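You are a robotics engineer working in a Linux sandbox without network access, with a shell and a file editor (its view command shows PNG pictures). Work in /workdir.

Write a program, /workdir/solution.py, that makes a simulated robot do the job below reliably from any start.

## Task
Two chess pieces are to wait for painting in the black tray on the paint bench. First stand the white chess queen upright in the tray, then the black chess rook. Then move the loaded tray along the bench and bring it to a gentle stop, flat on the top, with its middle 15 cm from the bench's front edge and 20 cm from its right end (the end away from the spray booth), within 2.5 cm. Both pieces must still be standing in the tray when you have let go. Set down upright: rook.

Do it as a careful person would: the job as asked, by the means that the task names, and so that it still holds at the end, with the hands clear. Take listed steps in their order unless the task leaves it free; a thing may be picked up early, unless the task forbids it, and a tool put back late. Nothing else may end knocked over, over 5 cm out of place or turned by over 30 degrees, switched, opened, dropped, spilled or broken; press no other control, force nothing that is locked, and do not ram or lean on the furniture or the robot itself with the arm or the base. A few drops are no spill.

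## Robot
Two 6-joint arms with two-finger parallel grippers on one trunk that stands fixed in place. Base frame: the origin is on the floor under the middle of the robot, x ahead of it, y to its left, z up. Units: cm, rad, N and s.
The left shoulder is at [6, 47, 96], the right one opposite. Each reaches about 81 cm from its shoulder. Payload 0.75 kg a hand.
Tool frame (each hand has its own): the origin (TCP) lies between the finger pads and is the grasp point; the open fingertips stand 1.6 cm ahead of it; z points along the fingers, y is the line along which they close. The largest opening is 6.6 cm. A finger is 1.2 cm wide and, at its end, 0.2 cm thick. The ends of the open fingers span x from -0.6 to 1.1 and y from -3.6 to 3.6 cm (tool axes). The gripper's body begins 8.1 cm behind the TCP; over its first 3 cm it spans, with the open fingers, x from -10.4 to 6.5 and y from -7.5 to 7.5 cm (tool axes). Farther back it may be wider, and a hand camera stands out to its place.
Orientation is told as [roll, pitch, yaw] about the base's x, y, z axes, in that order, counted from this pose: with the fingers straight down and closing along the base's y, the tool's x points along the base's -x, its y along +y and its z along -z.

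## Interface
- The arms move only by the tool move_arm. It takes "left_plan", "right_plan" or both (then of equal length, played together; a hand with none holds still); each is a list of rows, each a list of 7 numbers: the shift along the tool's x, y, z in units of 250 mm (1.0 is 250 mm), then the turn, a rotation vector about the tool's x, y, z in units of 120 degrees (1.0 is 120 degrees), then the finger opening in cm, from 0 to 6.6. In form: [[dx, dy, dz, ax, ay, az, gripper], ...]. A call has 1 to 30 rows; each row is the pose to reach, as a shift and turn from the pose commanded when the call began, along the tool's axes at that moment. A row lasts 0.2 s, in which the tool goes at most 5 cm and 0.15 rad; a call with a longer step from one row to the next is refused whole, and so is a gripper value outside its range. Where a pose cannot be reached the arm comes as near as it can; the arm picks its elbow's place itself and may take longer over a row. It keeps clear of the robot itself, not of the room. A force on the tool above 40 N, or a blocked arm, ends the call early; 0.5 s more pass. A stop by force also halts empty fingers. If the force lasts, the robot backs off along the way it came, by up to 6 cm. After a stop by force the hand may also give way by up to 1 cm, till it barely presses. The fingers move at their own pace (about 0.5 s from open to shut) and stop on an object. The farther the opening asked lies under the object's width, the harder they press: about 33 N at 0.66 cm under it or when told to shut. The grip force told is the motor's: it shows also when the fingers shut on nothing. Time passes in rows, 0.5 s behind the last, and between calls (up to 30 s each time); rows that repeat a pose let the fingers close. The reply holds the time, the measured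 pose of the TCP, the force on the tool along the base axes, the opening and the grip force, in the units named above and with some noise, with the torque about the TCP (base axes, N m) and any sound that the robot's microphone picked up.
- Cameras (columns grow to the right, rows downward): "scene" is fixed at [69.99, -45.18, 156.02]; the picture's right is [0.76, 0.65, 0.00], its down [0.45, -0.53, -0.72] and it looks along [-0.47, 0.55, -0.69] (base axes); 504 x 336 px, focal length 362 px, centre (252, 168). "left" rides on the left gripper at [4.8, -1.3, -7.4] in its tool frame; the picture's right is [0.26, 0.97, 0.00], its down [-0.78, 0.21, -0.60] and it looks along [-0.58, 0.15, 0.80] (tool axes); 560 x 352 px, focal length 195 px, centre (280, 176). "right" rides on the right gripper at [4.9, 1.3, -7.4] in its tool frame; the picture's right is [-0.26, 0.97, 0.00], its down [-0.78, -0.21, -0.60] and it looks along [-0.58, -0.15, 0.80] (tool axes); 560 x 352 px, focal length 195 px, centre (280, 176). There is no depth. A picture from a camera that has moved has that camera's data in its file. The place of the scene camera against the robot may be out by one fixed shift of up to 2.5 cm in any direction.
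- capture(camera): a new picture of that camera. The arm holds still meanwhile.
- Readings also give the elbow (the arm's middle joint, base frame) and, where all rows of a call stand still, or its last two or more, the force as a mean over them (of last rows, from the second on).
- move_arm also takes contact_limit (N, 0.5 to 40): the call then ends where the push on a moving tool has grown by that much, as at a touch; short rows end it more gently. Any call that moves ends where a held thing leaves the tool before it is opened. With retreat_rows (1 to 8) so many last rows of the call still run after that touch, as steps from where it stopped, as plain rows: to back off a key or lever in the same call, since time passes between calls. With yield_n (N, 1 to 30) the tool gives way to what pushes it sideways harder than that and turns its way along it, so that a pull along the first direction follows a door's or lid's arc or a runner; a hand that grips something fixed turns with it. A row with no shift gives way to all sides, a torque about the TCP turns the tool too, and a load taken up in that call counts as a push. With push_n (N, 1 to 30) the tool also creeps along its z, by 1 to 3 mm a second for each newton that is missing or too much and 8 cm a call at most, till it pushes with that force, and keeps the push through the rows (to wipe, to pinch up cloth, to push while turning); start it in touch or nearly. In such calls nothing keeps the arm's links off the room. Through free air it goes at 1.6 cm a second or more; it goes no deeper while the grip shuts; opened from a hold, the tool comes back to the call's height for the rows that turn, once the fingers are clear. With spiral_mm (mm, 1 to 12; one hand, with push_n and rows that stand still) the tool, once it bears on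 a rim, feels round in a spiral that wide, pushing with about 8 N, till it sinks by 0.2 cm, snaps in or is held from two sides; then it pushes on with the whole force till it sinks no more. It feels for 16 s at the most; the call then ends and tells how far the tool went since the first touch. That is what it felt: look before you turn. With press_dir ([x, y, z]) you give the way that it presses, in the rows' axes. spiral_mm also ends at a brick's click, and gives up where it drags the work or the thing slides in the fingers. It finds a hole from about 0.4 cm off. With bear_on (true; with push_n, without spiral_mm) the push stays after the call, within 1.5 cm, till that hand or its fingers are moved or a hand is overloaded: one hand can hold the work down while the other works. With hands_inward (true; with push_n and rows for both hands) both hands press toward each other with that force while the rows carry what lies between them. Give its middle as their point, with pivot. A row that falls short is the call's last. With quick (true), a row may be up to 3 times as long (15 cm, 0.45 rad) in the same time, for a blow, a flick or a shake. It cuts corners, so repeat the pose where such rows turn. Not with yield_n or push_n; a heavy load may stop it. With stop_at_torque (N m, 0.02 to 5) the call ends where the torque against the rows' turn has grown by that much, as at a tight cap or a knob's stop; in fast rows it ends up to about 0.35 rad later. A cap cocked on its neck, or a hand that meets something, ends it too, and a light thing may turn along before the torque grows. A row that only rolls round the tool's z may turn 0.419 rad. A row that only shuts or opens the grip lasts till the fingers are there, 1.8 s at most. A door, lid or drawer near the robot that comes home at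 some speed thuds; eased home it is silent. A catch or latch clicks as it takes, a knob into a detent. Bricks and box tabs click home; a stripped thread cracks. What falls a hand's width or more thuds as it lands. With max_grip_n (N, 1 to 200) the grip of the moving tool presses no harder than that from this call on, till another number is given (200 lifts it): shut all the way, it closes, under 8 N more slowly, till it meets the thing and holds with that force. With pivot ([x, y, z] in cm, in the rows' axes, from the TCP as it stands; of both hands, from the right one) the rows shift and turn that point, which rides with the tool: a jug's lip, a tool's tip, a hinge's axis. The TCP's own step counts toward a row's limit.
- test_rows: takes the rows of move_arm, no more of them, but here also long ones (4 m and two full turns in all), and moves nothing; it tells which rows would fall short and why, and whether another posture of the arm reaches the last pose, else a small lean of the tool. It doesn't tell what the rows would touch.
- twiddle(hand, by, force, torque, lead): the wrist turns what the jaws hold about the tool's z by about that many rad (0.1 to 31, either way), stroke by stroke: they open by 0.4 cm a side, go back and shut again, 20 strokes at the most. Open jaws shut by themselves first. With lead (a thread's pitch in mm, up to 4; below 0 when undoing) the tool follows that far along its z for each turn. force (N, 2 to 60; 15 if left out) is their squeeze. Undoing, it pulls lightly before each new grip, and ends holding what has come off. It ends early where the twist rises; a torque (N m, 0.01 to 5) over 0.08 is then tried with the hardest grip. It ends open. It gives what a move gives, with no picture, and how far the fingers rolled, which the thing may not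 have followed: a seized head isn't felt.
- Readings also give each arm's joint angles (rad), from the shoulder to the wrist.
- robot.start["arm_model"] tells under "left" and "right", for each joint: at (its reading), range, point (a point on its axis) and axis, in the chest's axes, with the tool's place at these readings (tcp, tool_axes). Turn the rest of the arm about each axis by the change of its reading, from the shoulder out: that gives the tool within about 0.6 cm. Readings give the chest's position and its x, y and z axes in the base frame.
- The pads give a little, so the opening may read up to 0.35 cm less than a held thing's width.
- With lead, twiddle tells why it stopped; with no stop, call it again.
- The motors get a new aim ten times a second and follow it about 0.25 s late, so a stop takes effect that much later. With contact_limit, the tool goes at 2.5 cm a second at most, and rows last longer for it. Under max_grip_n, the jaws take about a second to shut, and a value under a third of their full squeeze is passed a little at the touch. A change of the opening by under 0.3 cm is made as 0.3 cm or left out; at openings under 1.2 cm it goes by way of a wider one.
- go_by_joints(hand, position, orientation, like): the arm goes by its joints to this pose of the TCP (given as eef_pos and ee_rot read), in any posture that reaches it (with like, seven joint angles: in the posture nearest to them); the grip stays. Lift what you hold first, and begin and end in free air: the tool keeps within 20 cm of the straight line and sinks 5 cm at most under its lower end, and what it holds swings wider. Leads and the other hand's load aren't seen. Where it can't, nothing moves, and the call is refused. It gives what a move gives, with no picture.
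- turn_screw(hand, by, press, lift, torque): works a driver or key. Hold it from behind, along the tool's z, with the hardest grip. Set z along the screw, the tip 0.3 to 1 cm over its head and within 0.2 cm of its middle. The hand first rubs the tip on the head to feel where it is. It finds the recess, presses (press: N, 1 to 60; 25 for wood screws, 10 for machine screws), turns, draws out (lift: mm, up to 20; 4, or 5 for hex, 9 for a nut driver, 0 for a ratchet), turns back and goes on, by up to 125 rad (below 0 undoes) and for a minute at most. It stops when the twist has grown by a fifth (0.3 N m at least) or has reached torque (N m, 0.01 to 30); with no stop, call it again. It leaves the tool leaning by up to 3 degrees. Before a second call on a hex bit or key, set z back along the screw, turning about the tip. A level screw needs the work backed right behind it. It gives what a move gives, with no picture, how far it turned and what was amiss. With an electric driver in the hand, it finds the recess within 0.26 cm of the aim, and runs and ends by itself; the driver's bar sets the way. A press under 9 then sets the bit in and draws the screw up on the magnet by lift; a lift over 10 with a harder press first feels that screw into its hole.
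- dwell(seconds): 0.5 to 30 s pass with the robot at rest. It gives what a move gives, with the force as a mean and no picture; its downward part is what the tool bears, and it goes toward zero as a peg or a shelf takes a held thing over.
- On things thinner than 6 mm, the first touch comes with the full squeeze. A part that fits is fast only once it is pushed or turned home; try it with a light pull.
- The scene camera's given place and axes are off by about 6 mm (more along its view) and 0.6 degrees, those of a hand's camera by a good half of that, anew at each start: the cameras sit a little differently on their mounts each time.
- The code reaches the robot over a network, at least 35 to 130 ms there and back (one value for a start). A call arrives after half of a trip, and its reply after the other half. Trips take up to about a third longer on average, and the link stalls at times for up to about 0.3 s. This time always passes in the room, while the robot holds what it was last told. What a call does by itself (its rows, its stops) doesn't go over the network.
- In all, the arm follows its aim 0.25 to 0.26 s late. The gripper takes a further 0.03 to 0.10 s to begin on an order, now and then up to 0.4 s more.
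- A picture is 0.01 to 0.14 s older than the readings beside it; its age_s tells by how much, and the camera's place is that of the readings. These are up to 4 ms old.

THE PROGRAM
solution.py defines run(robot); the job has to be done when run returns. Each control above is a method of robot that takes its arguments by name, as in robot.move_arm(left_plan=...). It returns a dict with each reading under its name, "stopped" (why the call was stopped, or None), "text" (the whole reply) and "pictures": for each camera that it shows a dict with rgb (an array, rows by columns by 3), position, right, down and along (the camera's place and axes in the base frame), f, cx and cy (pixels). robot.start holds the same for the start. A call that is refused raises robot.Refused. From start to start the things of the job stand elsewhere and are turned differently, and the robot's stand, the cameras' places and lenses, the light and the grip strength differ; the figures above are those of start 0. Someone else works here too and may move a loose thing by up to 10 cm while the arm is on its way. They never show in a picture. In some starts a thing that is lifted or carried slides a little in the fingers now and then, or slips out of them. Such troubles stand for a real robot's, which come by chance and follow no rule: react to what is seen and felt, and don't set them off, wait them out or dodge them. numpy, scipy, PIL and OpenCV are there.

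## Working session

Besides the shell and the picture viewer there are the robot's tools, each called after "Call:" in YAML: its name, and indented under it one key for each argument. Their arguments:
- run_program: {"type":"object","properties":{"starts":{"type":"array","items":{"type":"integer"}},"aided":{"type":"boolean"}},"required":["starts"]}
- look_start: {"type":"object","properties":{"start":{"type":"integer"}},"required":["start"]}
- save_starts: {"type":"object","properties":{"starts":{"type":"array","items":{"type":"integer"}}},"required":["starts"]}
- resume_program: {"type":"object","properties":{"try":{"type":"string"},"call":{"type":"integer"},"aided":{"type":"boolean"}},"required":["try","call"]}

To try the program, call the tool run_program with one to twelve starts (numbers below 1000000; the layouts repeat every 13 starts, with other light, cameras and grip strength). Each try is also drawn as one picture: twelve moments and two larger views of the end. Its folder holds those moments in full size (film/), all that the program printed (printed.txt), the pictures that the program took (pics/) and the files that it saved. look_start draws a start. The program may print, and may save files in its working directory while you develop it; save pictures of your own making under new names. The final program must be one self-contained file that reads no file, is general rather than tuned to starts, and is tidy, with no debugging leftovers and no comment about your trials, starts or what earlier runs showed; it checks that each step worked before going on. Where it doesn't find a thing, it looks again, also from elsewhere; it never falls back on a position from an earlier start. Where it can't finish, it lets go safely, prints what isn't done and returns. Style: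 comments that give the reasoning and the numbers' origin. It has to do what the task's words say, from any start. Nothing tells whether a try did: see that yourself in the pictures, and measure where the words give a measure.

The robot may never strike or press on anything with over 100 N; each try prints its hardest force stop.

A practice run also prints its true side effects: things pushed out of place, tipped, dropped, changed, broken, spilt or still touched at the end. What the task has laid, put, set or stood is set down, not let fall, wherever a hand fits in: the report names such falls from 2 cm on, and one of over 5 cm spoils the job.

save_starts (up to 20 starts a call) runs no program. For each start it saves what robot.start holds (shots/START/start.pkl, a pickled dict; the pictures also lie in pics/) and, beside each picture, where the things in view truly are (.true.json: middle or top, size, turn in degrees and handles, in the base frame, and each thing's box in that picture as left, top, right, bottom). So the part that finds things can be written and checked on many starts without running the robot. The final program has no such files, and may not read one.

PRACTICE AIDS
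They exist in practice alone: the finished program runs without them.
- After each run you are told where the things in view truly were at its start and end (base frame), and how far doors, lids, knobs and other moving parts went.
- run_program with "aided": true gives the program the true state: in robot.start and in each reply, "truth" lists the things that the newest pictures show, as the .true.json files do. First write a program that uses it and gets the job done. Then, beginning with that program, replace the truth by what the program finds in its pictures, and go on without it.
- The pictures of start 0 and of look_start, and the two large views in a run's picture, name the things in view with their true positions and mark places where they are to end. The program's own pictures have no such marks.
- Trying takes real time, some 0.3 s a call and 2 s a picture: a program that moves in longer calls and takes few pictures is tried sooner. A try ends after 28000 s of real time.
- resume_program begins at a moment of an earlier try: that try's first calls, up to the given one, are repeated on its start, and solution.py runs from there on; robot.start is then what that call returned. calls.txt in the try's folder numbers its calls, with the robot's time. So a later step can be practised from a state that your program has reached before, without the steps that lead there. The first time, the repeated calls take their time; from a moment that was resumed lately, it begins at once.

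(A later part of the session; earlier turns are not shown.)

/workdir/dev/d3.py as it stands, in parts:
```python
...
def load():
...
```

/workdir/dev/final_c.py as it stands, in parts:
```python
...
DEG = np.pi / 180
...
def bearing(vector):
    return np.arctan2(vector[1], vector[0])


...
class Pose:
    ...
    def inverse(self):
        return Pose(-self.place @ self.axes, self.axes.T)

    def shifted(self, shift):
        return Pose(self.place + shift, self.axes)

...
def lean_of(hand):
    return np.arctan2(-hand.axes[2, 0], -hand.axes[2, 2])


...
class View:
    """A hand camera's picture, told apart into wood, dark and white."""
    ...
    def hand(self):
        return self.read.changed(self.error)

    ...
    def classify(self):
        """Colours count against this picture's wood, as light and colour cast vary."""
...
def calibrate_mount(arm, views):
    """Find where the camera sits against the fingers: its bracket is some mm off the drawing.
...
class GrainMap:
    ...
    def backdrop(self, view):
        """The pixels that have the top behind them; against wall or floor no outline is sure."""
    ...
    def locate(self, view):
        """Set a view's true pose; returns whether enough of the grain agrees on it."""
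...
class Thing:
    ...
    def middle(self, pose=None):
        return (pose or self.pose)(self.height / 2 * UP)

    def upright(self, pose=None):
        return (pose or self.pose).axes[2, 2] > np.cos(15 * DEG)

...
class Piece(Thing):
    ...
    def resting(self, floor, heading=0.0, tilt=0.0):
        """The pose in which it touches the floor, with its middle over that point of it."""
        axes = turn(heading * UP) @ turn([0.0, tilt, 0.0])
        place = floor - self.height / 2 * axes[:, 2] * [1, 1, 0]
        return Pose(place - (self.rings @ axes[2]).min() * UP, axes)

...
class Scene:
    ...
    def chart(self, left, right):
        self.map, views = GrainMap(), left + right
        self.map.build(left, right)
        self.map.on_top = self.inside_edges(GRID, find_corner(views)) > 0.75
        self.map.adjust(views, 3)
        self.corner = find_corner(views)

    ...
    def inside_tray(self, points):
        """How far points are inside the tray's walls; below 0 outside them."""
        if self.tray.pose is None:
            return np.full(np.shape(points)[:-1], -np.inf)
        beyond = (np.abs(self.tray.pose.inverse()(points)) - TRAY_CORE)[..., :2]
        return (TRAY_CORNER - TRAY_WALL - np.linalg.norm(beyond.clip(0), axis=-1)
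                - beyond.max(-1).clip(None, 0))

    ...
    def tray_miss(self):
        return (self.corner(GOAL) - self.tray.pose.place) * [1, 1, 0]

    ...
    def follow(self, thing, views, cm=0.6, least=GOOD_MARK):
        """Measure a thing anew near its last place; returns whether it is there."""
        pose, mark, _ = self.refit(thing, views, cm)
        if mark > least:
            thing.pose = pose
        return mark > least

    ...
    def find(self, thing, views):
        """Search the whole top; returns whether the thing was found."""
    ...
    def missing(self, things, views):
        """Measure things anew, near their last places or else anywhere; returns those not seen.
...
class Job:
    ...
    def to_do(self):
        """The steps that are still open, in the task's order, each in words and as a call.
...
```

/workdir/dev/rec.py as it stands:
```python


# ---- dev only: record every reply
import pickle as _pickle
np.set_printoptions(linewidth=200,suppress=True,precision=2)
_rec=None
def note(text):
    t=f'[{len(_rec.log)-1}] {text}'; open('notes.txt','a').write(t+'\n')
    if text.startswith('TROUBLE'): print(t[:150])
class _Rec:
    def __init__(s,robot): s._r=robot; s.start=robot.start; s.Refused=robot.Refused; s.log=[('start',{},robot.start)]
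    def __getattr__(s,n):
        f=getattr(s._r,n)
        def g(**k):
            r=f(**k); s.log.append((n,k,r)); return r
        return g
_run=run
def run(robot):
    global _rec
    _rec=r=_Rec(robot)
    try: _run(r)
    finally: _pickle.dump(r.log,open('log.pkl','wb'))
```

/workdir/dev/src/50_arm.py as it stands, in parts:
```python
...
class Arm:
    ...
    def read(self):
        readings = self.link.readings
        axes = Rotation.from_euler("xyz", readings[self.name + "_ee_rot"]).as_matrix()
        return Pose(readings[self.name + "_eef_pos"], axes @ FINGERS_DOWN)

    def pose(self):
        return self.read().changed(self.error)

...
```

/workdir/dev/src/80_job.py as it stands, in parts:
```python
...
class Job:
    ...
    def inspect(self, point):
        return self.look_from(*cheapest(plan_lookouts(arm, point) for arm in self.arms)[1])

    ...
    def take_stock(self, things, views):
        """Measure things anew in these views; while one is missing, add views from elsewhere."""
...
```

```bash
cd /workdir; sed -n 1368,1701p solution.py; ls dev dev/src; cat dev/mk.py
```

```text
class Job:
    def __init__(self, robot):
        self.robot, self.link = robot, Link(robot)
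        self.arms = [Arm(self.link, name) for name in ("left", "right")]
        self.scene = Scene(self.arms)
        self.sure = False    # whether the scene has been seen since the last trouble
        self.alarms = []     # places at which a thing was missed
        self.aloft = None    # a piece that was picked up and has not been set down since

    # Looking

    @staticmethod
    def station(arm, x, y, height, heading):
        return Pose([x, arm.side * y, TOP + height], hand_axes(arm.side * heading * DEG, 10 * DEG))

    def picture(self, arm):
        return View(self.robot.capture(camera=arm.name)["pictures"][arm.name], arm)

    def look(self, arm):
        """A picture, which also tells where the hand truly is."""
        view = self.picture(arm).classify()
        view.located = self.scene.map.locate(view)
        arm.error, view.backdrop = view.error, self.scene.map.backdrop(view)
        return view

    def look_from(self, arm, poses):
        views = []
        for pose in poses:
            self.travel(arm, pose)
            if arm.opening < WIDE_OPEN:
                arm.set_jaws(WIDE_OPEN)
            views.append(self.look(arm))
        return views

    def inspect(self, point):
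        return self.look_from(*cheapest(plan_lookouts(arm, point) for arm in self.arms)[1])

    def first_views(self, farther):
        """Pictures from the stations, moved so much farther out; the map is made of them."""
        for arm in self.arms:
            arm.error = np.zeros(6)
            hand = arm.pose()
            arm.set_jaws(WIDE_OPEN)
            arm.go(Pose([PARK[0], hand.place[1], TOP + PARK[2]], hand.axes), 12)
            arm.go(self.station(arm, *PARK), 12)
        views = []
        for arm in self.arms:
            own = []
            for x, *rest in SURVEY:
                arm.go(self.station(arm, x + farther, *rest), 12)
                own.append(self.picture(arm))
            arm.go(self.station(arm, *PARK), 12)
            calibrate_mount(arm, own)
            views += [view.classify() for view in own]
        self.scene.chart(views[:len(SURVEY)], views[len(SURVEY):])
        for view in views[::-1]:
            view.arm.error, view.backdrop = view.error, self.scene.map.backdrop(view)
        return views

    def survey(self, attempt):
        """Find all things, and whatever else stands on the bench, from the stations."""
        if self.scene.clutter is None:    # till all was found once, the map may be at fault
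            self.scene = Scene(self.arms)
        scene = self.scene
        if scene.corner is None:
            views = self.first_views(3 * (attempt % 3))
        else:
            views = [view for arm in self.arms for view in self.look_from(
                arm, [self.station(arm, *station) for station in SURVEY])]
        faint = scene.rook.pose and scene.black_on_black(scene.rook)
        self.take_stock(scene.things, views + (self.inspect(scene.rook.middle()) if faint else []))
        scene.clutter = clutter(views, scene.map.on_top, scene.things)

    def take_stock(self, things, views):
        """Measure things anew in these views; while one is missing, add views from elsewhere."""
        scene = self.scene
        missing = scene.missing(things, views)
        likely = [thing.middle() for thing in dict.fromkeys([*missing, scene.tray]) if thing.pose]
        for place, arm in itertools.product([*likely, *scene.corner(ELSEWHERE)], self.arms):
            if not missing:
                return
            fresh = self.look_from(*plan_lookouts(arm, place)[1])
            if fresh:
                views = views + fresh
                missing = scene.missing(missing, views)
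        for thing in missing:
            # As it is nowhere else, a fainter likeness at its last place will do.
            if not (thing.pose and scene.follow(thing, views, least=POOR_MARK)):
                raise Trouble(f"the {thing.name} is not to be seen")

    def alarm(self, thing):
        """Give up the step, unless a survey since the same alarm has found the thing in place."""
        if all(np.linalg.norm(thing.middle() - place) > 1 for place in self.alarms):
            self.alarms.append(thing.middle())
            raise Trouble(f"the {thing.name} is not where it was")

    def check(self, arm, but=None):
        """A look in which no thing may have moved; someone else works here too."""
        view = self.look(arm)
        for thing in self.scene.others(but):
            if view.located and self.scene.has_moved(thing, view):
                self.alarm(thing)
        return view

    def aim_at(self, piece, arm, cm):
        """Measure a piece right before the hand, where the camera sees it best.

        The hand's shadow halves the contrast with the wood there, so a lower mark will do.
        """
        scene, view = self.scene, self.check(arm, but=piece)
        if not (scene.black_on_black(piece) or scene.follow(piece, [view], cm, POOR_MARK)):
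            self.alarm(piece)

    # Moving

    def travel(self, arm, target):
        """Take the empty hand to a pose, with the other one out of the way."""
        other = self.arms[arm is self.arms[0]]
        for mover, end in ((other, self.station(other, *PARK)), (arm, target)):
            if mover is arm or np.linalg.norm(other.pose().place - end.place) > 5:
                for pose in mover.roll_steps(unrolled(mover.pose())):
                    mover.go(pose)
                for pose in plan_path(mover, self.scene.room(), end, hand_points(mover.opening),
                                      (0, 2, 4, 7)):
                    mover.go(pose, 12)

    def grip(self, arm, widths, what):
        arm.set_jaws(0, max_grip_n=GRIP_FORCE)
        if not widths[0] < arm.width() < widths[1]:
            raise Trouble(f"the jaws shut to {arm.width():.1f} cm on {what}")

    def release(self, arm):
        """Open the jaws no wider than there is room for, and draw the hand back and up."""
        arm.set_jaws(arm.opening or next((opening for opening in (WALL_OPENING, PIECE_OPENING)
                                          if opening > arm.width() + 1.5), WIDE_OPEN))
        if arm.pose().place[2] < TOP + LOOK_HEIGHT - 4:
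            arm.go(backed(arm.pose()), 6)
            self.look(arm)
        rise = TOP + LOOK_HEIGHT - 2 - arm.pose().place[2]
        if rise > 0.5:
            arm.go(arm.pose().shifted(rise * UP), 8)

    def pick_up(self, piece, arm, pick):
        """Grip a piece; returns its pose in the hand."""
        planned = pick.inverse() @ piece.pose
        self.travel(arm, backed(pick))
        arm.set_jaws(opening_for(piece, pick))
        self.aim_at(piece, arm, 0.6)
        arm.go(piece.pose @ planned.inverse(), 6, 0.25)
        if piece.upright():
            self.aim_at(piece, arm, 0.3)
        miss = arm.pose().place - (piece.pose @ planned.inverse()).place
        if np.linalg.norm(miss) > 1.0:
            raise Trouble(f"the hand has missed the {piece.name}")
        if not piece.upright():    # the tips have to get under its middle, 0.9 cm over the floor
            arm.touch_down()
        hold = arm.pose().inverse() @ piece.pose
        hold.place[1] = planned.place[1]    # the jaws draw it to their middle
        self.grip(arm, ON_HEAD if piece.upright() else ON_LYING, f"the {piece.name}")
        return hold

    def carry(self, piece, arm, hold, put):
        """Take the held piece to above the place where the hand has this pose."""
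        scene, room, start = self.scene, self.scene.room(piece), arm.pose()

        def lifted(hand):
            lowest = (hand @ hold)(piece.rings)[..., 2].min()
            return hand.shifted((TOP + CARRY_HEIGHT - lowest) * UP)

        def take_through(poses, speed=7, within=np.inf):
            for pose in poses:
                arm.go(pose, speed, within)
                if arm.width() < ON_HEAD[0]:
                    raise Trouble(f"the {piece.name} has slipped out of the fingers")

        points = np.vstack([hand_points(arm.width()), hold(solid_points(piece))])
        # A piece that falls ends up to 5 cm away, so one by an edge is lifted away from that.
        clear = lifted(start).shifted(scene.inward(start.place, 6))
        way = [start.toward(clear, step / 6) for step in range(1, 7)]
        free = room.gaps(way, points).min() > 1 and arm.strain(clear) < 1
        take_through([clear if free else lifted(start)], 5, 0.4)
        take_through(map(lifted, arm.roll_steps(unrolled(arm.pose()))))
        take_through(plan_path(arm, room, lifted(unrolled(put)), points, (0, 2.5),
                               lambda hand: scene.inside_edges(hand.place) > 5))
        take_through(map(lifted, arm.roll_steps(put)))

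    def set_down(self, piece, arm, hold, put):
        """The last of the way goes by feel, as the piece may hang lower than it was gripped."""
        arm.go(put.shifted(MOST_SLIDE * UP), 4)
        arm.touch_down()
        self.scene.let_rest(piece, arm.pose() @ hold)
        self.aloft = None
        self.release(arm)

    def move_piece(self, piece, arm, pick, places, tilt=0.0):
        scene = self.scene
        planned = pick.inverse() @ piece.pose
        put = plan_put(arm, scene.room(piece), piece, planned, places, tilt)[1]
        hold = self.pick_up(piece, arm, pick)
        self.aloft = piece
        pick, put = arm.pose(), put @ planned @ hold.inverse()
        try:
            self.carry(piece, arm, hold, put)
            piece.pose = arm.pose() @ hold
            self.check(arm, but=piece)
        except Trouble:
            scene.let_rest(piece, arm.pose() @ hold)
            if arm.width() > ON_HEAD[0]:    # where it came from, there is room for it
                self.carry(piece, arm, hold, pick)
                self.set_down(piece, arm, hold, pick)
            raise
        self.set_down(piece, arm, hold, put)
        load = [thing for thing in scene.things if scene.inside_tray(thing.middle()) > 0]
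        self.take_stock(load if piece in load else [piece], self.inspect(piece.middle()))

    def bring(self, piece):
        """One move of the piece toward standing in the tray.

        It goes by way of the bare bench if it is lying, or if that makes both moves much easier.
        One that cannot be stood up from where it lies is first laid in a better place.
        """
        self.aloft = None
        scene, room = self.scene, self.scene.room(piece)
        spare = scene.free_places(piece, lambda place: max(
            np.linalg.norm(place - arm.shoulder) for arm in self.arms))
        if not piece.upright():
            ways = [(0.0, spare, 0.0), (20.0, spare, LYING)]
        elif spare and np.linalg.norm(spare[0] - piece.pose.place) > 6:
            ways = [(0.0, scene.slots(piece), 0.0), (2.0, spare, 0.0)]
        else:
            ways = [(0.0, scene.slots(piece), 0.0)]
        least, best = np.inf, None
        for extra, places, tilt in ways:
            if extra < least:
                cost, plan = plan_move(self.arms, room, piece, places, tilt)
                if cost + extra < least:
                    least, best = cost + extra, (*plan, places, tilt)
        if best is None:
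            raise Trouble(f"no hand can get at the {piece.name}")
        self.move_piece(piece, *best)

    def slide_tray(self):
        """Pinch a wall and slide the tray: on the top it stays level and cannot be dropped."""
        scene, tray = self.scene, self.scene.tray
        for share in (1, 0.75, 0.5, 0.25):    # a part of the way, if no one arm reaches it all
            way = scene.tray_miss() * share
            cost, (arm, pinch) = plan_slide(self.arms, scene, way)
            if cost < np.inf:
                break
        else:
            raise Trouble("no hand can get at the tray")
        self.travel(arm, backed(pinch))
        arm.set_jaws(WALL_OPENING)
        self.check(arm)
        arm.go(pinch, 5, 0.25)
        self.grip(arm, ON_WALL, "the tray's wall")
        # Along the wall it is held where the hand has got to; across, the jaws centre it.
        off = (pinch.inverse() @ arm.pose()).place * [1, 0, 1]
        pinch = Pose(pinch(off), arm.pose().axes)
        points = np.vstack([hand_points(arm.width()), (pinch.inverse() @ tray.pose)(
            solid_points(tray))])
        try:
            for pose in plan_path(arm, scene.room(*scene.things), pinch.shifted(way), points, (0,),
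                                  lambda hand: scene.inside_edges(hand(points)).min() > 0):
                arm.go(pose, 6)
            arm.touch_down()
        finally:
            for thing in scene.things:
                thing.pose = thing.pose.shifted((arm.pose().place - pinch.place) * [1, 1, 0])
        self.release(arm)
        self.take_stock(scene.things, self.inspect(tray.middle()))

    # The whole

    def to_do(self):
        """The steps that are still open, in the task's order, each in words and as a call.

        A piece that slipped and landed in the tray on its foot has still to be set down properly.
        """
        scene = self.scene
        steps = [(f"stand the {piece.name} in the tray", partial(self.bring, piece))
                 for piece in (scene.queen, scene.rook)
                 if piece is self.aloft or not (piece.pose and scene.stands_in_tray(piece))]
        if not scene.tray.pose or np.linalg.norm(scene.tray_miss()) > NEAR_ENOUGH:
            steps.append(("move the tray to its place", self.slide_tray))
        return steps

    def free_hands(self):
        """Lower what is still held until it rests, let go, and take the hands clear."""
        for arm in self.arms:
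            if arm.opening == 0 and arm.width() > ON_WALL[0]:
                arm.touch_down()
            if arm.opening == 0 or arm.pose().place[2] < TOP + LOOK_HEIGHT - 2:
                self.release(arm)

    def work(self):
        """Step by step, each checked by a look; after any trouble, look at everything anew."""
        troubles = 0
        for _ in range(MOST_STEPS):
            try:
                if not self.sure:
                    self.free_hands()
                    self.survey(troubles)
                    self.sure = True
                steps = self.to_do()
                if not steps:
                    return
                steps[0][1]()
            except SETBACKS as trouble:
                print(f"Setback: {trouble}.")
                troubles, self.sure = troubles + 1, False
                if troubles == MOST_TROUBLES:
                    return

    def finish(self):
        """Take the hands clear, and tell how far the job has got."""
        try:
            self.free_hands()
            for arm in self.arms:
                self.travel(arm, self.station(arm, *PARK))
        except SETBACKS as trouble:
            print(f"The hands could not be parked: {trouble}.")
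        steps = self.to_do()
        for words, _ in steps:
            print(f"Not done: {words}.")
        if not steps:
            print("Done." if self.sure else "Not done: the last check of the tray and the pieces.")


def run(robot):
    job = Job(robot)
    job.work()
    job.finish()
dev:
a2.py
a3.py
a4.py
a5.py
a6.py
a7.py
a8.py
b1.py
b2.py
b3.py
b4.py
b5.py
b6.py
ba0.py
ba1.py
ba2.py
ba3.py
ba4.py
base.py
c1.py
c10.py
c11.py
c12.py
c13.py
c14.py
c15.py
c16.py
c17.py
c18.py
c19.py
c2.py
c20.py
c3.py
c4.py
c5.py
c6.py
c7.py
c8.py
c9.py
chk
d1.py
d10.py
d11.py
d12.py
d2.py
d3.py
d4.py
d5.py
d6.py
d7.py
d8.py
d9.py
e1.py
e2.py
e3.py
ev.py
ev2.py
f1.py
f2.py
f3.py
f4.py
f5.py
fault.py
final_a.py
final_b.py
final_c.py
g1.py
g2.py
g3.py
g4.py
g5.py
lib.py
m1.png
m2.png
mc.py
mk.py
mont.py
ortho.py
rec.py
reg.py
resume.py
sh.py
sheet.py
sheet_a.png
sheet_b.png
shuffle.py
src
src_v1
src_v2
src_v3
src_v4
src_v5
t_reach.py
t_slide.py
tl.py
tr.py

dev/src:
10_head.py
20_geom.py
30_view.py
35_map.py
40_things.py
50_arm.py
60_room.py
70_scene.py
75_plan.py
80_job.py
"""mk.py final|dev [fault]: build ../solution.py"""
import glob,re,sys,ast,collections
parts=[open(f).read().strip('\n') for f in sorted(glob.glob('/workdir/dev/src/*.py'))]
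text='\n\n\n'.join(parts)+'\n'
text=re.sub(r'\n{4,}','\n\n\n',text)
final=re.sub(r'(?m)^ *note\(.*\n','',text)
tree=ast.parse(final)
for n,l in enumerate(final.split('\n'),1):
    if len(l)>100 or l!=l.rstrip(): print('long',n,len(l),l.strip()[:70])
used=collections.Counter([n.id for n in ast.walk(tree) if isinstance(n,ast.Name) and isinstance(n.ctx,ast.Load)]+[n.attr for n in ast.walk(tree) if isinstance(n,ast.Attribute) and isinstance(n.ctx,ast.Load)])
for n in ast.walk(tree):
    name=n.name if isinstance(n,(ast.FunctionDef,ast.ClassDef)) else n.id if isinstance(n,ast.Name) and isinstance(n.ctx,ast.Store) else n.attr if isinstance(n,ast.Attribute) and isinstance(n.ctx,ast.Store) else None
    if name and not used[name] and not name.startswith('_') and name!='run': print('unused',name,n.lineno)
for f in ast.walk(tree):
    if isinstance(f,ast.FunctionDef):
        loads={n.id for n in ast.walk(f) if isinstance(n,ast.Name) and isinstance(n.ctx,ast.Load)}
        for n in ast.walk(f):
            nm=n.id if isinstance(n,ast.Name) and isinstance(n.ctx,ast.Store) else n.arg if isinstance(n,ast.arg) else None
            if nm and nm not in loads and nm not in('_','self'): print('unused local',f.name,nm,n.lineno)
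if sys.argv[1]=='final': out=final
else: out=text+open('/workdir/dev/rec.py').read()+''.join(open(f'/workdir/dev/{n}.py').read() for n in sys.argv[2:])
open('/workdir/solution.py','w').write(out); print(len(out.split('\n')),'lines')
```

```bash
cd /workdir/dev; cat rec.py; echo ------; cat resume.py; echo ------; cat fault.py | head -60; echo ------; grep -n "note(" src/*.py | cut -c1-190; python mk.py final; md5sum ../solution.py; python mk.py dev
```

```text
# ---- dev only: record every reply
import pickle as _pickle
np.set_printoptions(linewidth=200,suppress=True,precision=2)
_rec=None
def note(text):
    t=f'[{len(_rec.log)-1}] {text}'; open('notes.txt','a').write(t+'\n')
    if text.startswith('TROUBLE'): print(t[:150])
class _Rec:
    def __init__(s,robot): s._r=robot; s.start=robot.start; s.Refused=robot.Refused; s.log=[('start',{},robot.start)]
    def __getattr__(s,n):
        f=getattr(s._r,n)
        def g(**k):
            r=f(**k); s.log.append((n,k,r)); return r
        return g
_run=run
def run(robot):
    global _rec
    _rec=r=_Rec(robot)
    try: _run(r)
    finally: _pickle.dump(r.log,open('log.pkl','wb'))
------


# ---- dev only: begin in the middle of an earlier try
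_logged=run
def run(robot):
    if 'arm_model' in robot.start and 'left' in robot.start.get('pictures',{}) and robot.start.get('t',0)<1: return _logged(robot)
    first=_pickle.load(open('/workdir/runs/027_start307/log.pkl','rb'))[0][2]
    print('start has',[k for k in ('arm_model','pictures','chest position') if k in robot.start])
    now=robot.dwell(seconds=0.5)
    start={**first,**robot.start,**now,'pictures':{n:robot.capture(camera=n)['pictures'][n] for n in('left','right')}}
    class Second:
        Refused=robot.Refused
        def __getattr__(s,n): return getattr(robot,n)
    r=Second(); r.start=start; _logged(r)
------


# ---- dev only: drop a carried piece, to exercise the recovery
import random as _random
_drop=dict(left=_random.choice([1,2,2]),done=False)
_get=_Rec.__getattr__
def _faulty(s,n):
    g=_get(s,n)
    if n!='move_arm': return g
    def h(**k):
        a='left' if 'left_plan' in k else 'right'; rows=k[a+'_plan']
        last=[r for _,_,r in s.log if 'left_width' in r][-1]
        if not _drop['done'] and rows[0][6]==0 and 1.1<last[a+'_width']<2.4 and np.linalg.norm(rows[-1][:3])*25>8:
            _drop['left']-=1
            if _drop['left']==0:
                _drop['done']=True
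                j=max(5,int(len(rows)*_random.choice([_random.uniform(.1,.5),_random.uniform(.1,.7),1.0]))); rows=[list(r) for r in rows[:j]]
                ang=_random.choice([35,-35,-45])*DEG
                for q in range(6):
                    r=list(rows[j-1]); r[3:6]=turn_vector(turn(np.array(r[3:6])*120*DEG)@turn([0,-ang*(q+1)/6,0]))/(120*DEG); r=[float(x) for x in r]; rows.append(r)
                rows=rows[:30]
                note(f'FAULT drop after {j} rows, tilt {ang/DEG:.0f}')
                g(**{a+'_plan':rows})
                g(**{a+'_plan':[[0.]*6+[3.6]]*3})
                r=dict(g(**{a+'_plan':[[0.]*6+[0.]]*3})); r['stopped']='the held thing left the tool'
                return r
        return g(**k)
    return h
_Rec.__getattr__=_faulty
------
src/35_map.py:149:        note(f"look {view.arm.name} agree {agreeing} {located} d {(view.error - expected)[:3] / DEG} {(view.error - expected)[3:]}")
src/50_arm.py:169:        note(f"go miss {np.linalg.norm(miss[3:]):.2f} {np.linalg.norm(miss[:3]) / DEG:.1f}")
src/50_arm.py:201:            note(f"touch {self.pose().place - before.place} F {self.link.readings.get(self.name + '_mean force')} w {self.width()}")
src/70_scene.py:134:        note(f"follow {thing.name} {(pose.place - thing.pose.place)[:2]} {mark:.2f} shown {_:.2f}")
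src/70_scene.py:146:        note(f"glance {thing.name} {(pose.place - thing.pose.place)[:2]} {mark:.2f} shown {shown:.2f}")
src/70_scene.py:168:                note(f"  hypothesis {tilts[0] / DEG:.0f} {piece.middle(fits[-1][0])} {fits[-1][1]:.2f} shown {fits[-1][2]:.2f}")
src/70_scene.py:184:        note(f"find {thing.name} {thing.middle(pose)} axis {pose.axes[:, 2]} {mark:.2f} shown {shown:.2f}")
src/80_job.py:79:        note(f"corner {self.scene.corner.place} {bearing(self.scene.corner.axes[:, 0]) / DEG:.1f}")
src/80_job.py:151:        note(f"grip {arm.width()}")
src/80_job.py:176:        note(f"at pick {miss} F {self.link.readings[arm.name + '_force']}")
src/80_job.py:206:        note(f"lift inward {scene.inward(start.place, 6)} {free}")
src/80_job.py:216:        note(f"down at {arm.pose().place - put.place}")
src/80_job.py:223:        note(f"plan {piece.name} {arm.name} lean {lean_of(pick) / DEG:.0f} head {bearing(pick.axes[:, 1]) / DEG - 90:.0f} strain {arm.strain(pick):.2f} tilt {tilt:.1f}")
src/80_job.py:229:        note(f"put lean {lean_of(put) / DEG:.0f} head {bearing(put.axes[:, 1]) / DEG - 90:.0f} strain {arm.strain(put):.2f} at {(put @ hold).place}")
src/80_job.py:264:                note(f"way {extra} cost {cost:.2f}")
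src/80_job.py:281:        note(f"slide {arm.name} way {way} cost {cost:.2f} lean {lean_of(pinch) / DEG:.0f} head {bearing(pinch.axes[:, 1]) / DEG - 90:.0f} at {pinch.place - tray.pose.place}
src/80_job.py:287:        note(f"at pinch {arm.pose().place - pinch.place}")
src/80_job.py:297:            note(f"slid {arm.pose().place - pinch.shifted(way).place} F {self.link.readings[arm.name + '_force']} w {arm.width()}")
src/80_job.py:342:                note(f"trouble {trouble!r}")
1701 lines
3cec0391fdf0fdf23dc6006269145a0b  ../solution.py
1742 lines
```

Call:
run_program:
  starts: [412]

```text
start 412: the program ran to its end; ended at 217 s after 94 calls; force stops 0; side effects: none; picture: runs/035_start412/film.png
truly, at the start (base frame, cm): printed queen middle [42.6, -2.3, 92.9], turned -33.0 degrees; vat top [35.2, 17.2, 90.4], turned 90.0 degrees; printed rook middle [36.5, -6.7, 92.3], turned -69.0 degrees; resin vat middle [35.2, 17.2, 91.5], turned 90.0 degrees; paint bench front top top [38.5, 12.5, 90.0], turned -90.0 degrees; printed mount middle [48.3, -19.5, 91.0], turned 90.0 degrees; sponge middle [57.0, -10.0, 91.6]; paint bench second drawer middle [45.0, 7.3, 76.8], slid to 0.0 (shut 0.0, open 36.0)
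truly, at the end (base frame, cm): printed queen middle [38.9, -7.5, 93.3], turned -24.0 degrees; vat top [39.0, -5.5, 90.4], turned 87.0 degrees; printed rook middle [39.0, -2.5, 92.7], turned -74.0 degrees; resin vat middle [39.0, -5.5, 91.5], turned 87.0 degrees; paint bench front top top [38.5, 12.5, 90.0], turned -90.0 degrees; printed mount middle [48.3, -19.5, 91.0], turned 90.0 degrees
truly, parts that move: paint bench second drawer slides from 0 (shut) to 360 (open) mm: 0 at the start, 0 to 0 on the way, 0 at the end; spray cleaner trigger turns from 0 (shut) to 20 (open) degrees: -0 at the start, -0 to -0 on the way, -0 at the end
Done.
```

```bash
cd /workdir; sed -n 135,262p solution.py; sed -n 375,404p solution.py; sed -n 779,812p solution.py; cat runs/034_start412/pics/110_right.json; cat runs/035_start412/notes.txt | tail -40
```

```text
EDGE_FAR, EDGE_NEAR = np.array([-0.136, 0.0, -1.0]), np.array([0.20, 0.43, -1.0])
FINGER_COVER = np.array([TIP_FAR + 10.5 * EDGE_FAR, TIP_FAR, TIP_NEAR, TIP_NEAR + 3 * EDGE_NEAR,
                         [2.3, 1.0, -3.6], [2.3, 5.0, -3.0], [-1.7, 9.0, -8.9]])


def camera_pose(picture):
    axes = np.array([picture["right"], picture["down"], picture["along"]], float).T
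    return Pose(picture["position"], orthonormal(axes))


def on_finger(points, side, width):
    return (points + [0.0, width / 2, 0.0]) * [1, side, 1]


def sample(image, pixels):
    """The image between its pixels; 0 outside."""
    flat = np.clip(pixels, -9, 9999).astype(np.float32).reshape(len(pixels), -1, 2)
    return cv2.remap(image, flat, None, cv2.INTER_LINEAR).reshape(pixels.shape[:-1])


def blurred(image, sigma):
    return cv2.GaussianBlur(image.astype(np.float32), (0, 0), sigma)


def fill_slices(canvas, pixels, value):
    rings = np.rint(pixels).clip(-9999, 9999).astype(np.int32)
    for lower, upper in zip(rings, rings[1:]):
        cv2.fillConvexPoly(canvas, cv2.convexHull(np.vstack([lower, upper])), value)


class View:
    """A hand camera's picture, told apart into wood, dark and white."""

    def __init__(self, picture, arm):
        self.arm, self.width, self.error = arm, arm.width(), arm.error.copy()
        self.read = camera_pose(picture) @ arm.told_mount.inverse()
        self.focal, self.centre = picture["f"], np.array([picture["cx"], picture["cy"]]) - 0.5
        self.rgb = blurred(picture["rgb"], 0.6) + 2

    def hand(self):
        return self.read.changed(self.error)

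    def camera(self):
        return self.hand() @ self.arm.mount

    def project(self, points, camera=None):
        seen = (camera or self.camera()).inverse()(points)
        return self.centre + self.focal * seen[..., :2] / np.maximum(seen[..., 2:], 0.01)

    def rays(self, pixels):
        """Lines of sight in the camera's own axes."""
        flat = (pixels - self.centre) / self.focal
        return np.concatenate([flat, np.ones_like(flat[..., :1])], -1)

    def uncovered(self, things, margin):
        """The pixels that show neither the fingers nor one of these things."""
        free = np.ones_like(self.free)
        for thing in things:
            if thing.pose is not None:
                fill_slices(free, self.project(thing.pose(thing.rings)), 0)
        return cv2.erode(free, np.ones((margin, margin))) * self.free

    def classify(self):
        """Colours count against this picture's wood, as light and colour cast vary."""
        free = np.ones(self.rgb.shape[:2], np.uint8)
        for side in (-1, 1):
            corners = self.project(on_finger(FINGER_COVER, side, self.width), self.arm.mount)
            cv2.fillPoly(free, [np.rint(corners).astype(np.int32)], 0)
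        self.free = cv2.erode(free, np.ones((9, 9))).astype(np.float32)
        red, green, blue = np.moveaxis(self.rgb, -1, 0)
        light, warmth = self.rgb.mean(-1), np.log(red / blue)
        tint = np.log(red * blue / green ** 2)
        # Pale wood has 1.3 to 1.7 times as much red as blue. The brighter half of such
        # pixels is the top; the floor and the bench's front are about half as bright.
        warm = (self.free > 0) & (warmth > 0.15) & (np.abs(tint + 0.15) < 0.2)
        if not warm.any():
            raise Trouble("a picture shows no bench top")
        top = warm & (light >= 0.75 * np.percentile(light[warm], 90))
        red, green, blue = np.moveaxis(self.rgb / np.median(self.rgb[top], 0), -1, 0)
        self.light = (red + green + blue) / 3
        self.wood = ((np.log(blue / red) < 0.14) & (self.light > 0.35)
                     & (np.abs(np.log(red * blue / green ** 2)) < 0.2)).astype(np.float32)
        # The cues are linear in brightness, so that blur does not move their edges. Against
        # wood, a neutral colour has red, green and blue as 1 to 1.15 to 1.5; bigger steps mark
        # a coloured thing or a paint stain. On black things, only glints are brighter than 0.4.
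        coloured = 8 * np.maximum(green - 1.22 * red, blue - 1.35 * green).clip(0)
        pale = 5 * (blue - red) / np.maximum(self.light, 0.5) - 3 * coloured
        self.cues = {"dark": np.clip(1.3 - 1.6 * self.light - coloured, 0, 1),
                     "white": pale.clip(0, 1) * np.clip(3 * self.light - 0.6, 0, 1),
                     "shade": np.log(self.light.clip(0, 0.4) + 0.02),
                     "top": np.clip(self.light, 0, 1) * self.wood}
        return self


def calibrate_mount(arm, views):
    """Find where the camera sits against the fingers: its bracket is some mm off the drawing.

    The fingers are black in all of the pictures, while what lies behind them changes.
    """
    bright = np.log(np.max([view.rgb.mean(-1) for view in views], 0) + 20)
    along = np.linspace(0.12, 0.88, 8)[:, None]
    edges = [TIP_NEAR + 2.5 * (1 - along) * EDGE_NEAR, TIP_NEAR + along * (TIP_FAR - TIP_NEAR),
             TIP_FAR + 2.5 * along * EDGE_FAR]
    view = views[0]

    def score(shifts):
        total = 0
        for side, edge in itertools.product((-1, 1), edges):
            points = on_finger(edge, side, view.width) - shifts[:, None]
            pixels = view.project(points, arm.told_mount)
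            way = pixels[:, -1:] - pixels[:, :1]
            out = way[..., ::-1] * [-side, side] / np.linalg.norm(way, axis=-1, keepdims=True)
            for step in (1, 3):
                total = total + (sample(bright, pixels + step * out)
                                 - sample(bright, pixels - step * out)).mean(1)
        return total

    arm.mount = arm.told_mount.shifted(climb(score, np.full(3, 0.4), 4000)[0])


# ------------------------------------------------------------------------ the bench's map

CELL = 0.25
# All of the top that the arms can reach, and a hand's width more.
GRID = np.stack(np.meshgrid(np.arange(12, 88, CELL), np.arange(-48, 60, CELL), [TOP],
                            indexing="ij"), -1)[:, :, 0]
PATCH = 12    # cells from the middle of a patch of grain to its edge

            view.error = view.read.change_to(view.hand().changed(change))

    def locate(self, view):
        """Set a view's true pose; returns whether enough of the grain agrees on it."""
        expected = view.error
        # The readings' error changes by up to some 2 degrees and 0.5 cm with the posture.
        spread = errors_spread(2.0, 0.5)
        self.search([view], spread)
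        for reach in (6, 3):
            found = list(matches(grain(view, self.on_top), self.picture(), reach))
            if len(found) < 6:
                view.error = expected
                return False
            here, there, weights = map(np.array, zip(*found))
            rays = view.rays(view.project(here))

            def misfit(error):
                camera = view.read.changed(error) @ view.arm.mount
                miss = land(camera.place, rays @ camera.axes.T) - there[:, :2]
                return np.r_[(weights @ miss[..., None]).ravel(), (error - expected) / spread * 2]

            fit = least_squares(misfit, view.error, x_scale=spread, loss="cauchy", f_scale=1.5)
            view.error = fit.x
        agreeing = np.sum(np.linalg.norm(fit.fun[:-6].reshape(-1, 2), axis=1) < 2)
        # A few patches may agree by chance; the more surprising the pose, the more it takes.
        located = agreeing >= min(10 + 2 * np.sum(((view.error - expected) / spread) ** 2), 30)
        note(f"look {view.arm.name} agree {agreeing} {located} d {(view.error - expected)[:3] / DEG} {(view.error - expected)[3:]}")
        if not located:
            view.error = expected
        return located

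class Arm:
    """One arm, moved in terms of where its hand truly is."""

    def __init__(self, link, name):
        self.link, self.name = link, name
        self.side = 1 if name == "left" else -1
        start = link.robot.start
        model = start["arm_model"][name]
        chest = Pose(start["chest position"], orthonormal(np.array(start["chest axes"]).T))
        self.used = [i for i, (low, high) in enumerate(model["range"]) if high > low]
        self.at, self.limits, points, axes = (
            np.array(model[key])[self.used] for key in ("at", "range", "point", "axis"))
        self.pivots = chest(points)
        self.spins = axes @ chest.axes.T / np.linalg.norm(axes, axis=1, keepdims=True)
        self.tool = chest @ Pose(model["tcp"], orthonormal(np.array(model["tool_axes"]).T))
        self.shoulder = self.pivots[1]
        self.hand_length = np.linalg.norm(self.tool.place - self.pivots[4])
        self.upper_arm, self.forearm = np.linalg.norm(
            self.pivots[[2, 4]] - self.pivots[[1, 2]], axis=1)
        picture = start["pictures"][name]
        self.mount = self.told_mount = self.read().inverse() @ camera_pose(picture)
        self.error = np.zeros(6)    # from the pose as read to the true one
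        self.lag = np.zeros(6)      # by how much each joint's command leads it now
        self.opening = WIDE_OPEN

    def read(self):
        readings = self.link.readings
        axes = Rotation.from_euler("xyz", readings[self.name + "_ee_rot"]).as_matrix()
        return Pose(readings[self.name + "_eef_pos"], axes @ FINGERS_DOWN)

    def pose(self):
        return self.read().changed(self.error)

{"position": [29.67, -3.61, 107.56], "right": [0.28, 0.9532, 0.1142], "down": [0.6322, -0.2727, 0.7253], "along": [0.7225, -0.1308, -0.679], "f": 195.0, "cx": 280.0, "cy": 176.0, "age_s": 0.045}[62] touch [ 0.05 -0.06 -0.42] F [0.33, -0.43, 7.79] w 1.68
[63] touch [ 0.02 -0.01  0.  ] F [-0.42, 0.17, 8.51] w 1.68
[63] down at [-0.11 -0.07  0.17]
[65] go miss 0.17 0.4
[66] look left agree 97 True d [-0.04  0.01 -0.05] [ 0.03  0.05 -0.01]
[67] go miss 0.26 0.4
[69] look left agree 111 True d [ 0.63 -0.76  0.17] [-0.07 -0.19 -0.04]
[70] go miss 0.10 0.3
[71] look left agree 142 True d [-0.58  0.24 -0.22] [-0.07  0.03 -0.01]
[72] go miss 0.12 0.5
[73] look left agree 148 True d [-0.33 -0.24 -0.12] [-0.05 -0.04 -0.07]
[73] follow tray [0.04 0.06] 0.56 shown 2.58
[73] follow queen [-0.07  0.07] 0.64 shown 2.78
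[73] follow rook [-0.02  0.25] 0.69 shown 2.81
[73] slide left way [  4.16 -22.53   0.  ] cost 2.00 lean 25 head -2 at [-0.25  7.67  3.05]
[74] go miss 0.17 0.6
[76] look left agree 63 True d [-0.42  0.19 -0.23] [-0.06  0.05  0.06]
[76] glance queen [-0.03 -0.02] 0.79 shown 0.89
[77] go miss 0.16 0.5
[78] grip 0.62
[78] at pinch [ 0.15 -0.02 -0.27]
[79] go miss 0.29 0.9
[79] slid [-0.18 -0.07 -0.22] F [-8.4, 20.2, -1.3] w 0.63
[80] touch [ 0.16 -0.28 -0.01] F [-3.28, 6.68, 6.3] w 0.62
[82] go miss 0.51 0.9
[83] look left agree 45 True d [ 0.21  0.11 -0.05] [ 0.09 -0.14 -0.05]
[84] go miss 0.08 0.1
[85] go miss 0.36 1.4
[86] go miss 0.87 1.4
[87] look right agree 113 True d [ 0.49 -0.45  0.54] [-0.24  0.51  0.06]
[88] go miss 0.10 0.7
[89] look right agree 163 True d [-0.35 -0.24  0.55] [-0.2  -0.1  -0.45]
[90] go miss 0.13 0.5
[91] look right agree 115 True d [ 0.33  0.37 -0.28] [-0.11 -0.12 -0.34]
[91] follow tray [-0.41 -0.  ] 0.69 shown 2.29
[91] follow queen [-0.83  0.32] 0.86 shown 3.00
[91] follow rook [-0.42  0.29] 0.73 shown 2.66
[92] go miss 0.52 1.2
[93] go miss 0.25 0.4
[94] go miss 0.14 0.1
```

```bash
cd /workdir/dev; cat > h1.py <<'E'
"""replay the pictures of 034_start412 offline"""
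import sys,json,pickle,glob,numpy as np
from PIL import Image
src=''.join(open(f).read()+'\n\n' for f in sorted(glob.glob('/workdir/dev/src/*.py')))
G={}; exec(src,G); G['note']=lambda t:print('   ',t); globals().update(G)
np.set_printoptions(linewidth=200,suppress=True,precision=2)
d='/workdir/runs/034_start412/pics/'
def pic(n):
    f=glob.glob(d+f'{n:03d}_*.json')[0]; p=json.load(open(f)); p['rgb']=np.asarray(Image.open(f[:-5]+'.png').convert('RGB')); return p,('left' if 'left' in f else 'right')
log=pickle.load(open('/workdir/runs/035_start412/log.pkl','rb'))
class R: start=log[0][2]; Refused=Exception
job=Job(R()); arms={a.name:a for a in job.arms}; sc=job.scene
def view(n):
    p,a=pic(n); return View(p,arms[a])
views=[]
for a,ns in (('left',(10,12,15,17)),('right',(21,23,26,28))):
    own=[view(n) for n in ns]; calibrate_mount(arms[a],own); views+=[v.classify() for v in own]
sc.chart(views[:4],views[4:])
for v in views[::-1]: v.arm.error,v.backdrop=v.error,sc.map.backdrop(v)
print(sc.missing(sc.things,views))
def look(n):
    v=view(n).classify(); v.located=sc.map.locate(v); v.arm.error,v.backdrop=v.error,sc.map.backdrop(v); return v
vs=[look(n) for n in (87,89,92)]
sc.queen.pose=sc.queen.resting(sc.tray.pose([0,-2.5,.4])); sc.rook.pose=sc.rook.resting(sc.tray.pose([0,2.5,.4]))
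print(sc.missing(sc.things,vs))
way=sc.tray_miss()
for t in sc.things: t.pose=t.pose.shifted(way)
vs=[look(n) for n in (110,112,114)]
keep=[t.pose for t in sc.things]
print('all three'); print(sc.missing(sc.things,vs)); print([(t.name,t.middle(),t.pose.axes[:,2]) for t in sc.things])
print('last two'); print(sc.missing([sc.rook],vs[1:])); print([(t.name,t.middle(),t.pose.axes[:,2]) for t in sc.things])
E
time python h1.py
```

```text
    find tray [35.27 17.53 91.5 ] axis [0. 0. 1.] 0.60 shown 3.17
      hypothesis 0 [42.24 -2.25 92.9 ] 0.85 shown 4.35
    find queen [42.24 -2.25 92.9 ] axis [0. 0. 1.] 0.85 shown 4.35
      hypothesis 0 [36.15 -6.6  92.3 ] 0.82 shown 3.00
    find rook [36.15 -6.6  92.3 ] axis [0. 0. 1.] 0.82 shown 3.00
[]
    look left agree 114 True d [ 0.49 -0.11  0.33] [ 0.12 -0.01  0.04]
    look left agree 146 True d [-0.57  0.24 -0.2 ] [-0.06 -0.04 -0.  ]
    look left agree 150 True d [-0.23 -0.28 -0.04] [-0.05 -0.08 -0.1 ]
    follow tray [-0.16 -0.01] 0.56 shown 2.57
    follow queen [-0.02 -0.24] 0.67 shown 2.71
    follow rook [-0.34  0.15] 0.70 shown 2.84
[]
    look right agree 117 True d [ 0.5  -0.42  0.54] [-0.22  0.54  0.08]
    look right agree 171 True d [-0.37 -0.25  0.58] [-0.18 -0.11 -0.53]
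    look right agree 117 True d [ 0.33  0.31 -0.32] [-0.08 -0.13 -0.31]
all three
    follow tray [-0.35 -0.28] 0.72 shown 2.24
    follow queen [-0.81  0.11] 0.84 shown 3.00
    follow rook [2.61 0.12] 0.51 shown 2.40
[]
[('tray', array([38.83, -5.3 , 91.5 ]), array([0., 0., 1.])), ('queen', array([38.44, -7.63, 93.3 ]), array([0., 0., 1.])), ('rook', array([41.66, -2.23, 92.7 ]), array([0., 0., 1.]))]
last two
    follow rook [ 0.01 -0.02] 0.82 shown 1.65
[]
[('tray', array([38.83, -5.3 , 91.5 ]), array([0., 0., 1.])), ('queen', array([38.44, -7.63, 93.3 ]), array([0., 0., 1.])), ('rook', array([41.67, -2.25, 92.7 ]), array([0., 0., 1.]))]
real	0m26.054s
user	0m27.227s
sys	0m1.687s
```

```bash
cd /workdir/dev; grep -n "^TRAY_\|^SLOT\|^ROOK_PROF\|^QUEEN_PROF" -A1 src/*.py | cut -c1-170; cat >> h1.py <<'E'
print('inside',sc.inside_tray(sc.rook.pose.place), sc.tray.pose.inverse()(sc.rook.pose.place), bearing(sc.tray.pose.axes[:,0])/DEG, [w for w,_ in job.to_do()])
for name in ('all','first'):
    for t,p in zip(sc.things,keep): t.pose=p
    sc.follow(sc.tray,vs); sc.follow(sc.queen,vs)
    ok=sc.find(sc.rook,vs); print('find',ok,sc.rook.middle(),sc.rook.pose.axes[:,2],sc.inside_tray(sc.rook.pose.place)); break
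# what the hand did next
for n in (119,134,140):
    v=look(n); h=v.hand(); print(n,h.place,'lean',lean_of(h)/DEG,'head',bearing(h.axes[:,1])/DEG-90, 'x axis',h.axes[:,0])
E
python h1.py | tail -16
```

```text
src/40_things.py:6:TRAY_LENGTH, TRAY_WIDTH, TRAY_HEIGHT = 16.0, 11.0, 3.0
src/40_things.py:7:TRAY_CORNER, TRAY_WALL, TRAY_FLOOR = 2.75, 0.5, 0.4
src/40_things.py:8:TRAY_CORE = np.array([TRAY_WIDTH / 2 - TRAY_CORNER, TRAY_LENGTH / 2 - TRAY_CORNER, 0])
src/40_things.py-9-# Height and radius along each piece, measured from its outline.
src/40_things.py:10:QUEEN_PROFILE = [(0, 1.3), (0.33, 1.3), (0.8, 0.86), (2.5, 0.5), (2.6, 0.87), (2.9, 0.52),
src/40_things.py-11-                 (5.0, 1.0), (5.2, 0.42), (5.8, 0.18)]
src/40_things.py:12:ROOK_PROFILE = [(0, 1.3), (0.3, 1.3), (0.75, 0.88), (2.42, 0.5), (2.52, 0.85), (2.8, 0.52),
src/40_things.py-13-                (3.45, 0.92), (4.6, 0.92)]
--
src/70_scene.py:11:SLOT = 2.6    # from the tray's middle: 2.6 cm stay free between the pieces and 3.6 to the walls
src/70_scene.py-12-LYING = 95 * DEG    # the tilt of a piece on its side, as its head is the thinner end
[('tray', array([38.83, -5.3 , 91.5 ]), array([0., 0., 1.])), ('queen', array([38.44, -7.63, 93.3 ]), array([0., 0., 1.])), ('rook', array([41.67, -2.25, 92.7 ]), array([0., 0., 1.]))]
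inside 2.273894837761958 [2.73 3.15 0.4 ] -2.086289915636669 []
    follow tray [-0.35 -0.28] 0.72 shown 2.24
    follow queen [-0.81  0.11] 0.84 shown 3.00
      hypothesis 0 [47.96 13.68 92.3 ] 0.17 shown 2.00
      hypothesis 95 [71.28 41.17 91.12] 0.34 shown 1.00
      hypothesis 0 [41.66 -2.23 92.7 ] 0.51 shown 2.40
      hypothesis 95 [40.27 -2.15 91.52] 0.33 shown 2.74
      hypothesis 60 [40.34 -1.75 93.67] 0.59 shown 2.36
    find rook [40.34 -1.75 93.67] axis [0.99 0.1  0.1 ] 0.59 shown 2.36
find True [40.34 -1.75 93.67] [0.99 0.1  0.1 ] 4.11427187693149
    look left agree 60 True d [-0.5  -0.03 -0.71] [ 0.03 -0.07 -0.15]
119 [38.47 -2.36 98.76] lean 34.76600645057953 head 5.828039979175259 x axis [-0.82 -0.08 -0.57]
134 [32.66  7.31 93.75] lean 26.19978003939781 head -149.81607417213058 x axis [ 0.77  0.45 -0.44]
    look left agree 16 True d [2.61 0.62 0.45] [ 0.06 -0.05  0.12]
140 [35.59  8.8  97.49] lean 25.45894490397657 head -149.31306823014324 x axis [ 0.76  0.48 -0.43]
```

```bash
cd /workdir/dev; cp -r src src_v6; grep -n "MOST_STEPS\|MOST_TROUBLES\|GOOD_MARK =\|GOOD_MARK,\|FOUND_MARK =" src/*.py | head; python - <<'E'
f='/workdir/dev/src/80_job.py'
t=open(f).read()
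old='''        One that cannot be stood up from where it lies is first laid in a better place.
        """
        self.aloft = None
'''
new='''        One that cannot be stood up from where it lies is first laid in a better place.
        """
        if not piece.upright():
            # Views from before and after someone shifts a standing piece can blend into a fallen
            # one, so it takes a second, fresh set of views to believe that.
            self.take_stock([piece], self.inspect(piece.middle()))
            if piece.upright():
                return
        self.aloft = None
'''
assert t.count(old)==1
open(f,'w').write(t.replace(old,new))
E
sed -i '/^# what the hand did next/,$d' h1.py; cat >> h1.py <<'E'
print('second look'); print(sc.missing([sc.rook],vs[1:]+[look(119)]), sc.rook.middle(), sc.rook.pose.axes[:,2], [w for w,_ in job.to_do()])
E
python h1.py | tail -8; python mk.py dev fault; sed -n 1,14p src/80_job.py; sed -n '/^def plan_lookouts/,/^def plan_path/p' src/75_plan.py
```

```text
src/70_scene.py:7:FOUND_MARK, GOOD_MARK, POOR_MARK = 0.5, 0.45, 0.3
src/80_job.py:17:MOST_STEPS, MOST_TROUBLES = 50, 15
src/80_job.py:331:        for _ in range(MOST_STEPS):
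src/80_job.py:345:                if troubles == MOST_TROUBLES:
find True [40.34 -1.75 93.67] [0.99 0.1  0.1 ] 4.11427187693149
second look
    look left agree 60 True d [-0.5  -0.03 -0.71] [ 0.03 -0.07 -0.15]
      hypothesis 0 [48.01 13.83 92.3 ] 0.18 shown 2.34
      hypothesis 95 [47.42 11.15 91.12] 0.14 shown 2.35
      hypothesis 0 [41.67 -2.25 92.7 ] 0.78 shown 2.33
    find rook [41.67 -2.25 92.7 ] axis [0. 0. 1.] 0.78 shown 2.33
[] [41.67 -2.25 92.7 ] [0. 0. 1.] []
1777 lines


# --------------------------------------------------------------------------------- the job

# Where the left hand takes its first pictures (x, y, height over the top, heading in degrees);
# the right hand mirrors them. They overlap, and the last two look out over the bench's edges.
SURVEY = [(24, 28, 21, -35), (27, 12, 20, -35), (41, 14, 17, -35), (45, 20, 17, -80)]
PARK = (22, 36, 20, -35)
# Further places to look at for a missing thing, from the top's front right corner.
ELSEWHERE = [(12, 20, 0), (12, 45, 0), (28, 12, 0), (28, 35, 0)]
GRIP_FORCE = 20.0    # N; firm enough to drag the tray, far from harming solid plastic
# What the opening reads on a piece's head (1.8 to 2 cm thick), on a lying piece (up to 5.8 from
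# end to end) and on the tray's wall (0.5).
ON_HEAD, ON_LYING, ON_WALL = (1.1, 2.4), (1.1, 6.1), (0.15, 1.1)
def plan_lookouts(arm, point):
    """The cost, and the arm with the poses from which it sees a place steeply from three sides."""
    sides, spot = [], np.r_[point[:2], TOP]
    for heading in bearing(spot - arm.shoulder) + np.array([-50, 0, 50]) * DEG:
        poses = [backed(Pose(spot, hand_axes(heading, lean)), LOOK_HEIGHT / np.cos(lean))
                 for lean in LEANS[1:6]]
        sides.append(cheapest((arm.strain(pose) ** 2 + 2 * lean_of(pose), pose)
                              for pose in poses if arm.strain(pose) < 0.8))
    cost = sum(min(cost, 5) for cost, _ in sides) + np.linalg.norm(arm.pose().place - spot) / 40
    return cost, (arm, [pose for _, pose in sides if pose])


def plan_path(arm, room, end, points, lifts, allowed=lambda _: True):
```

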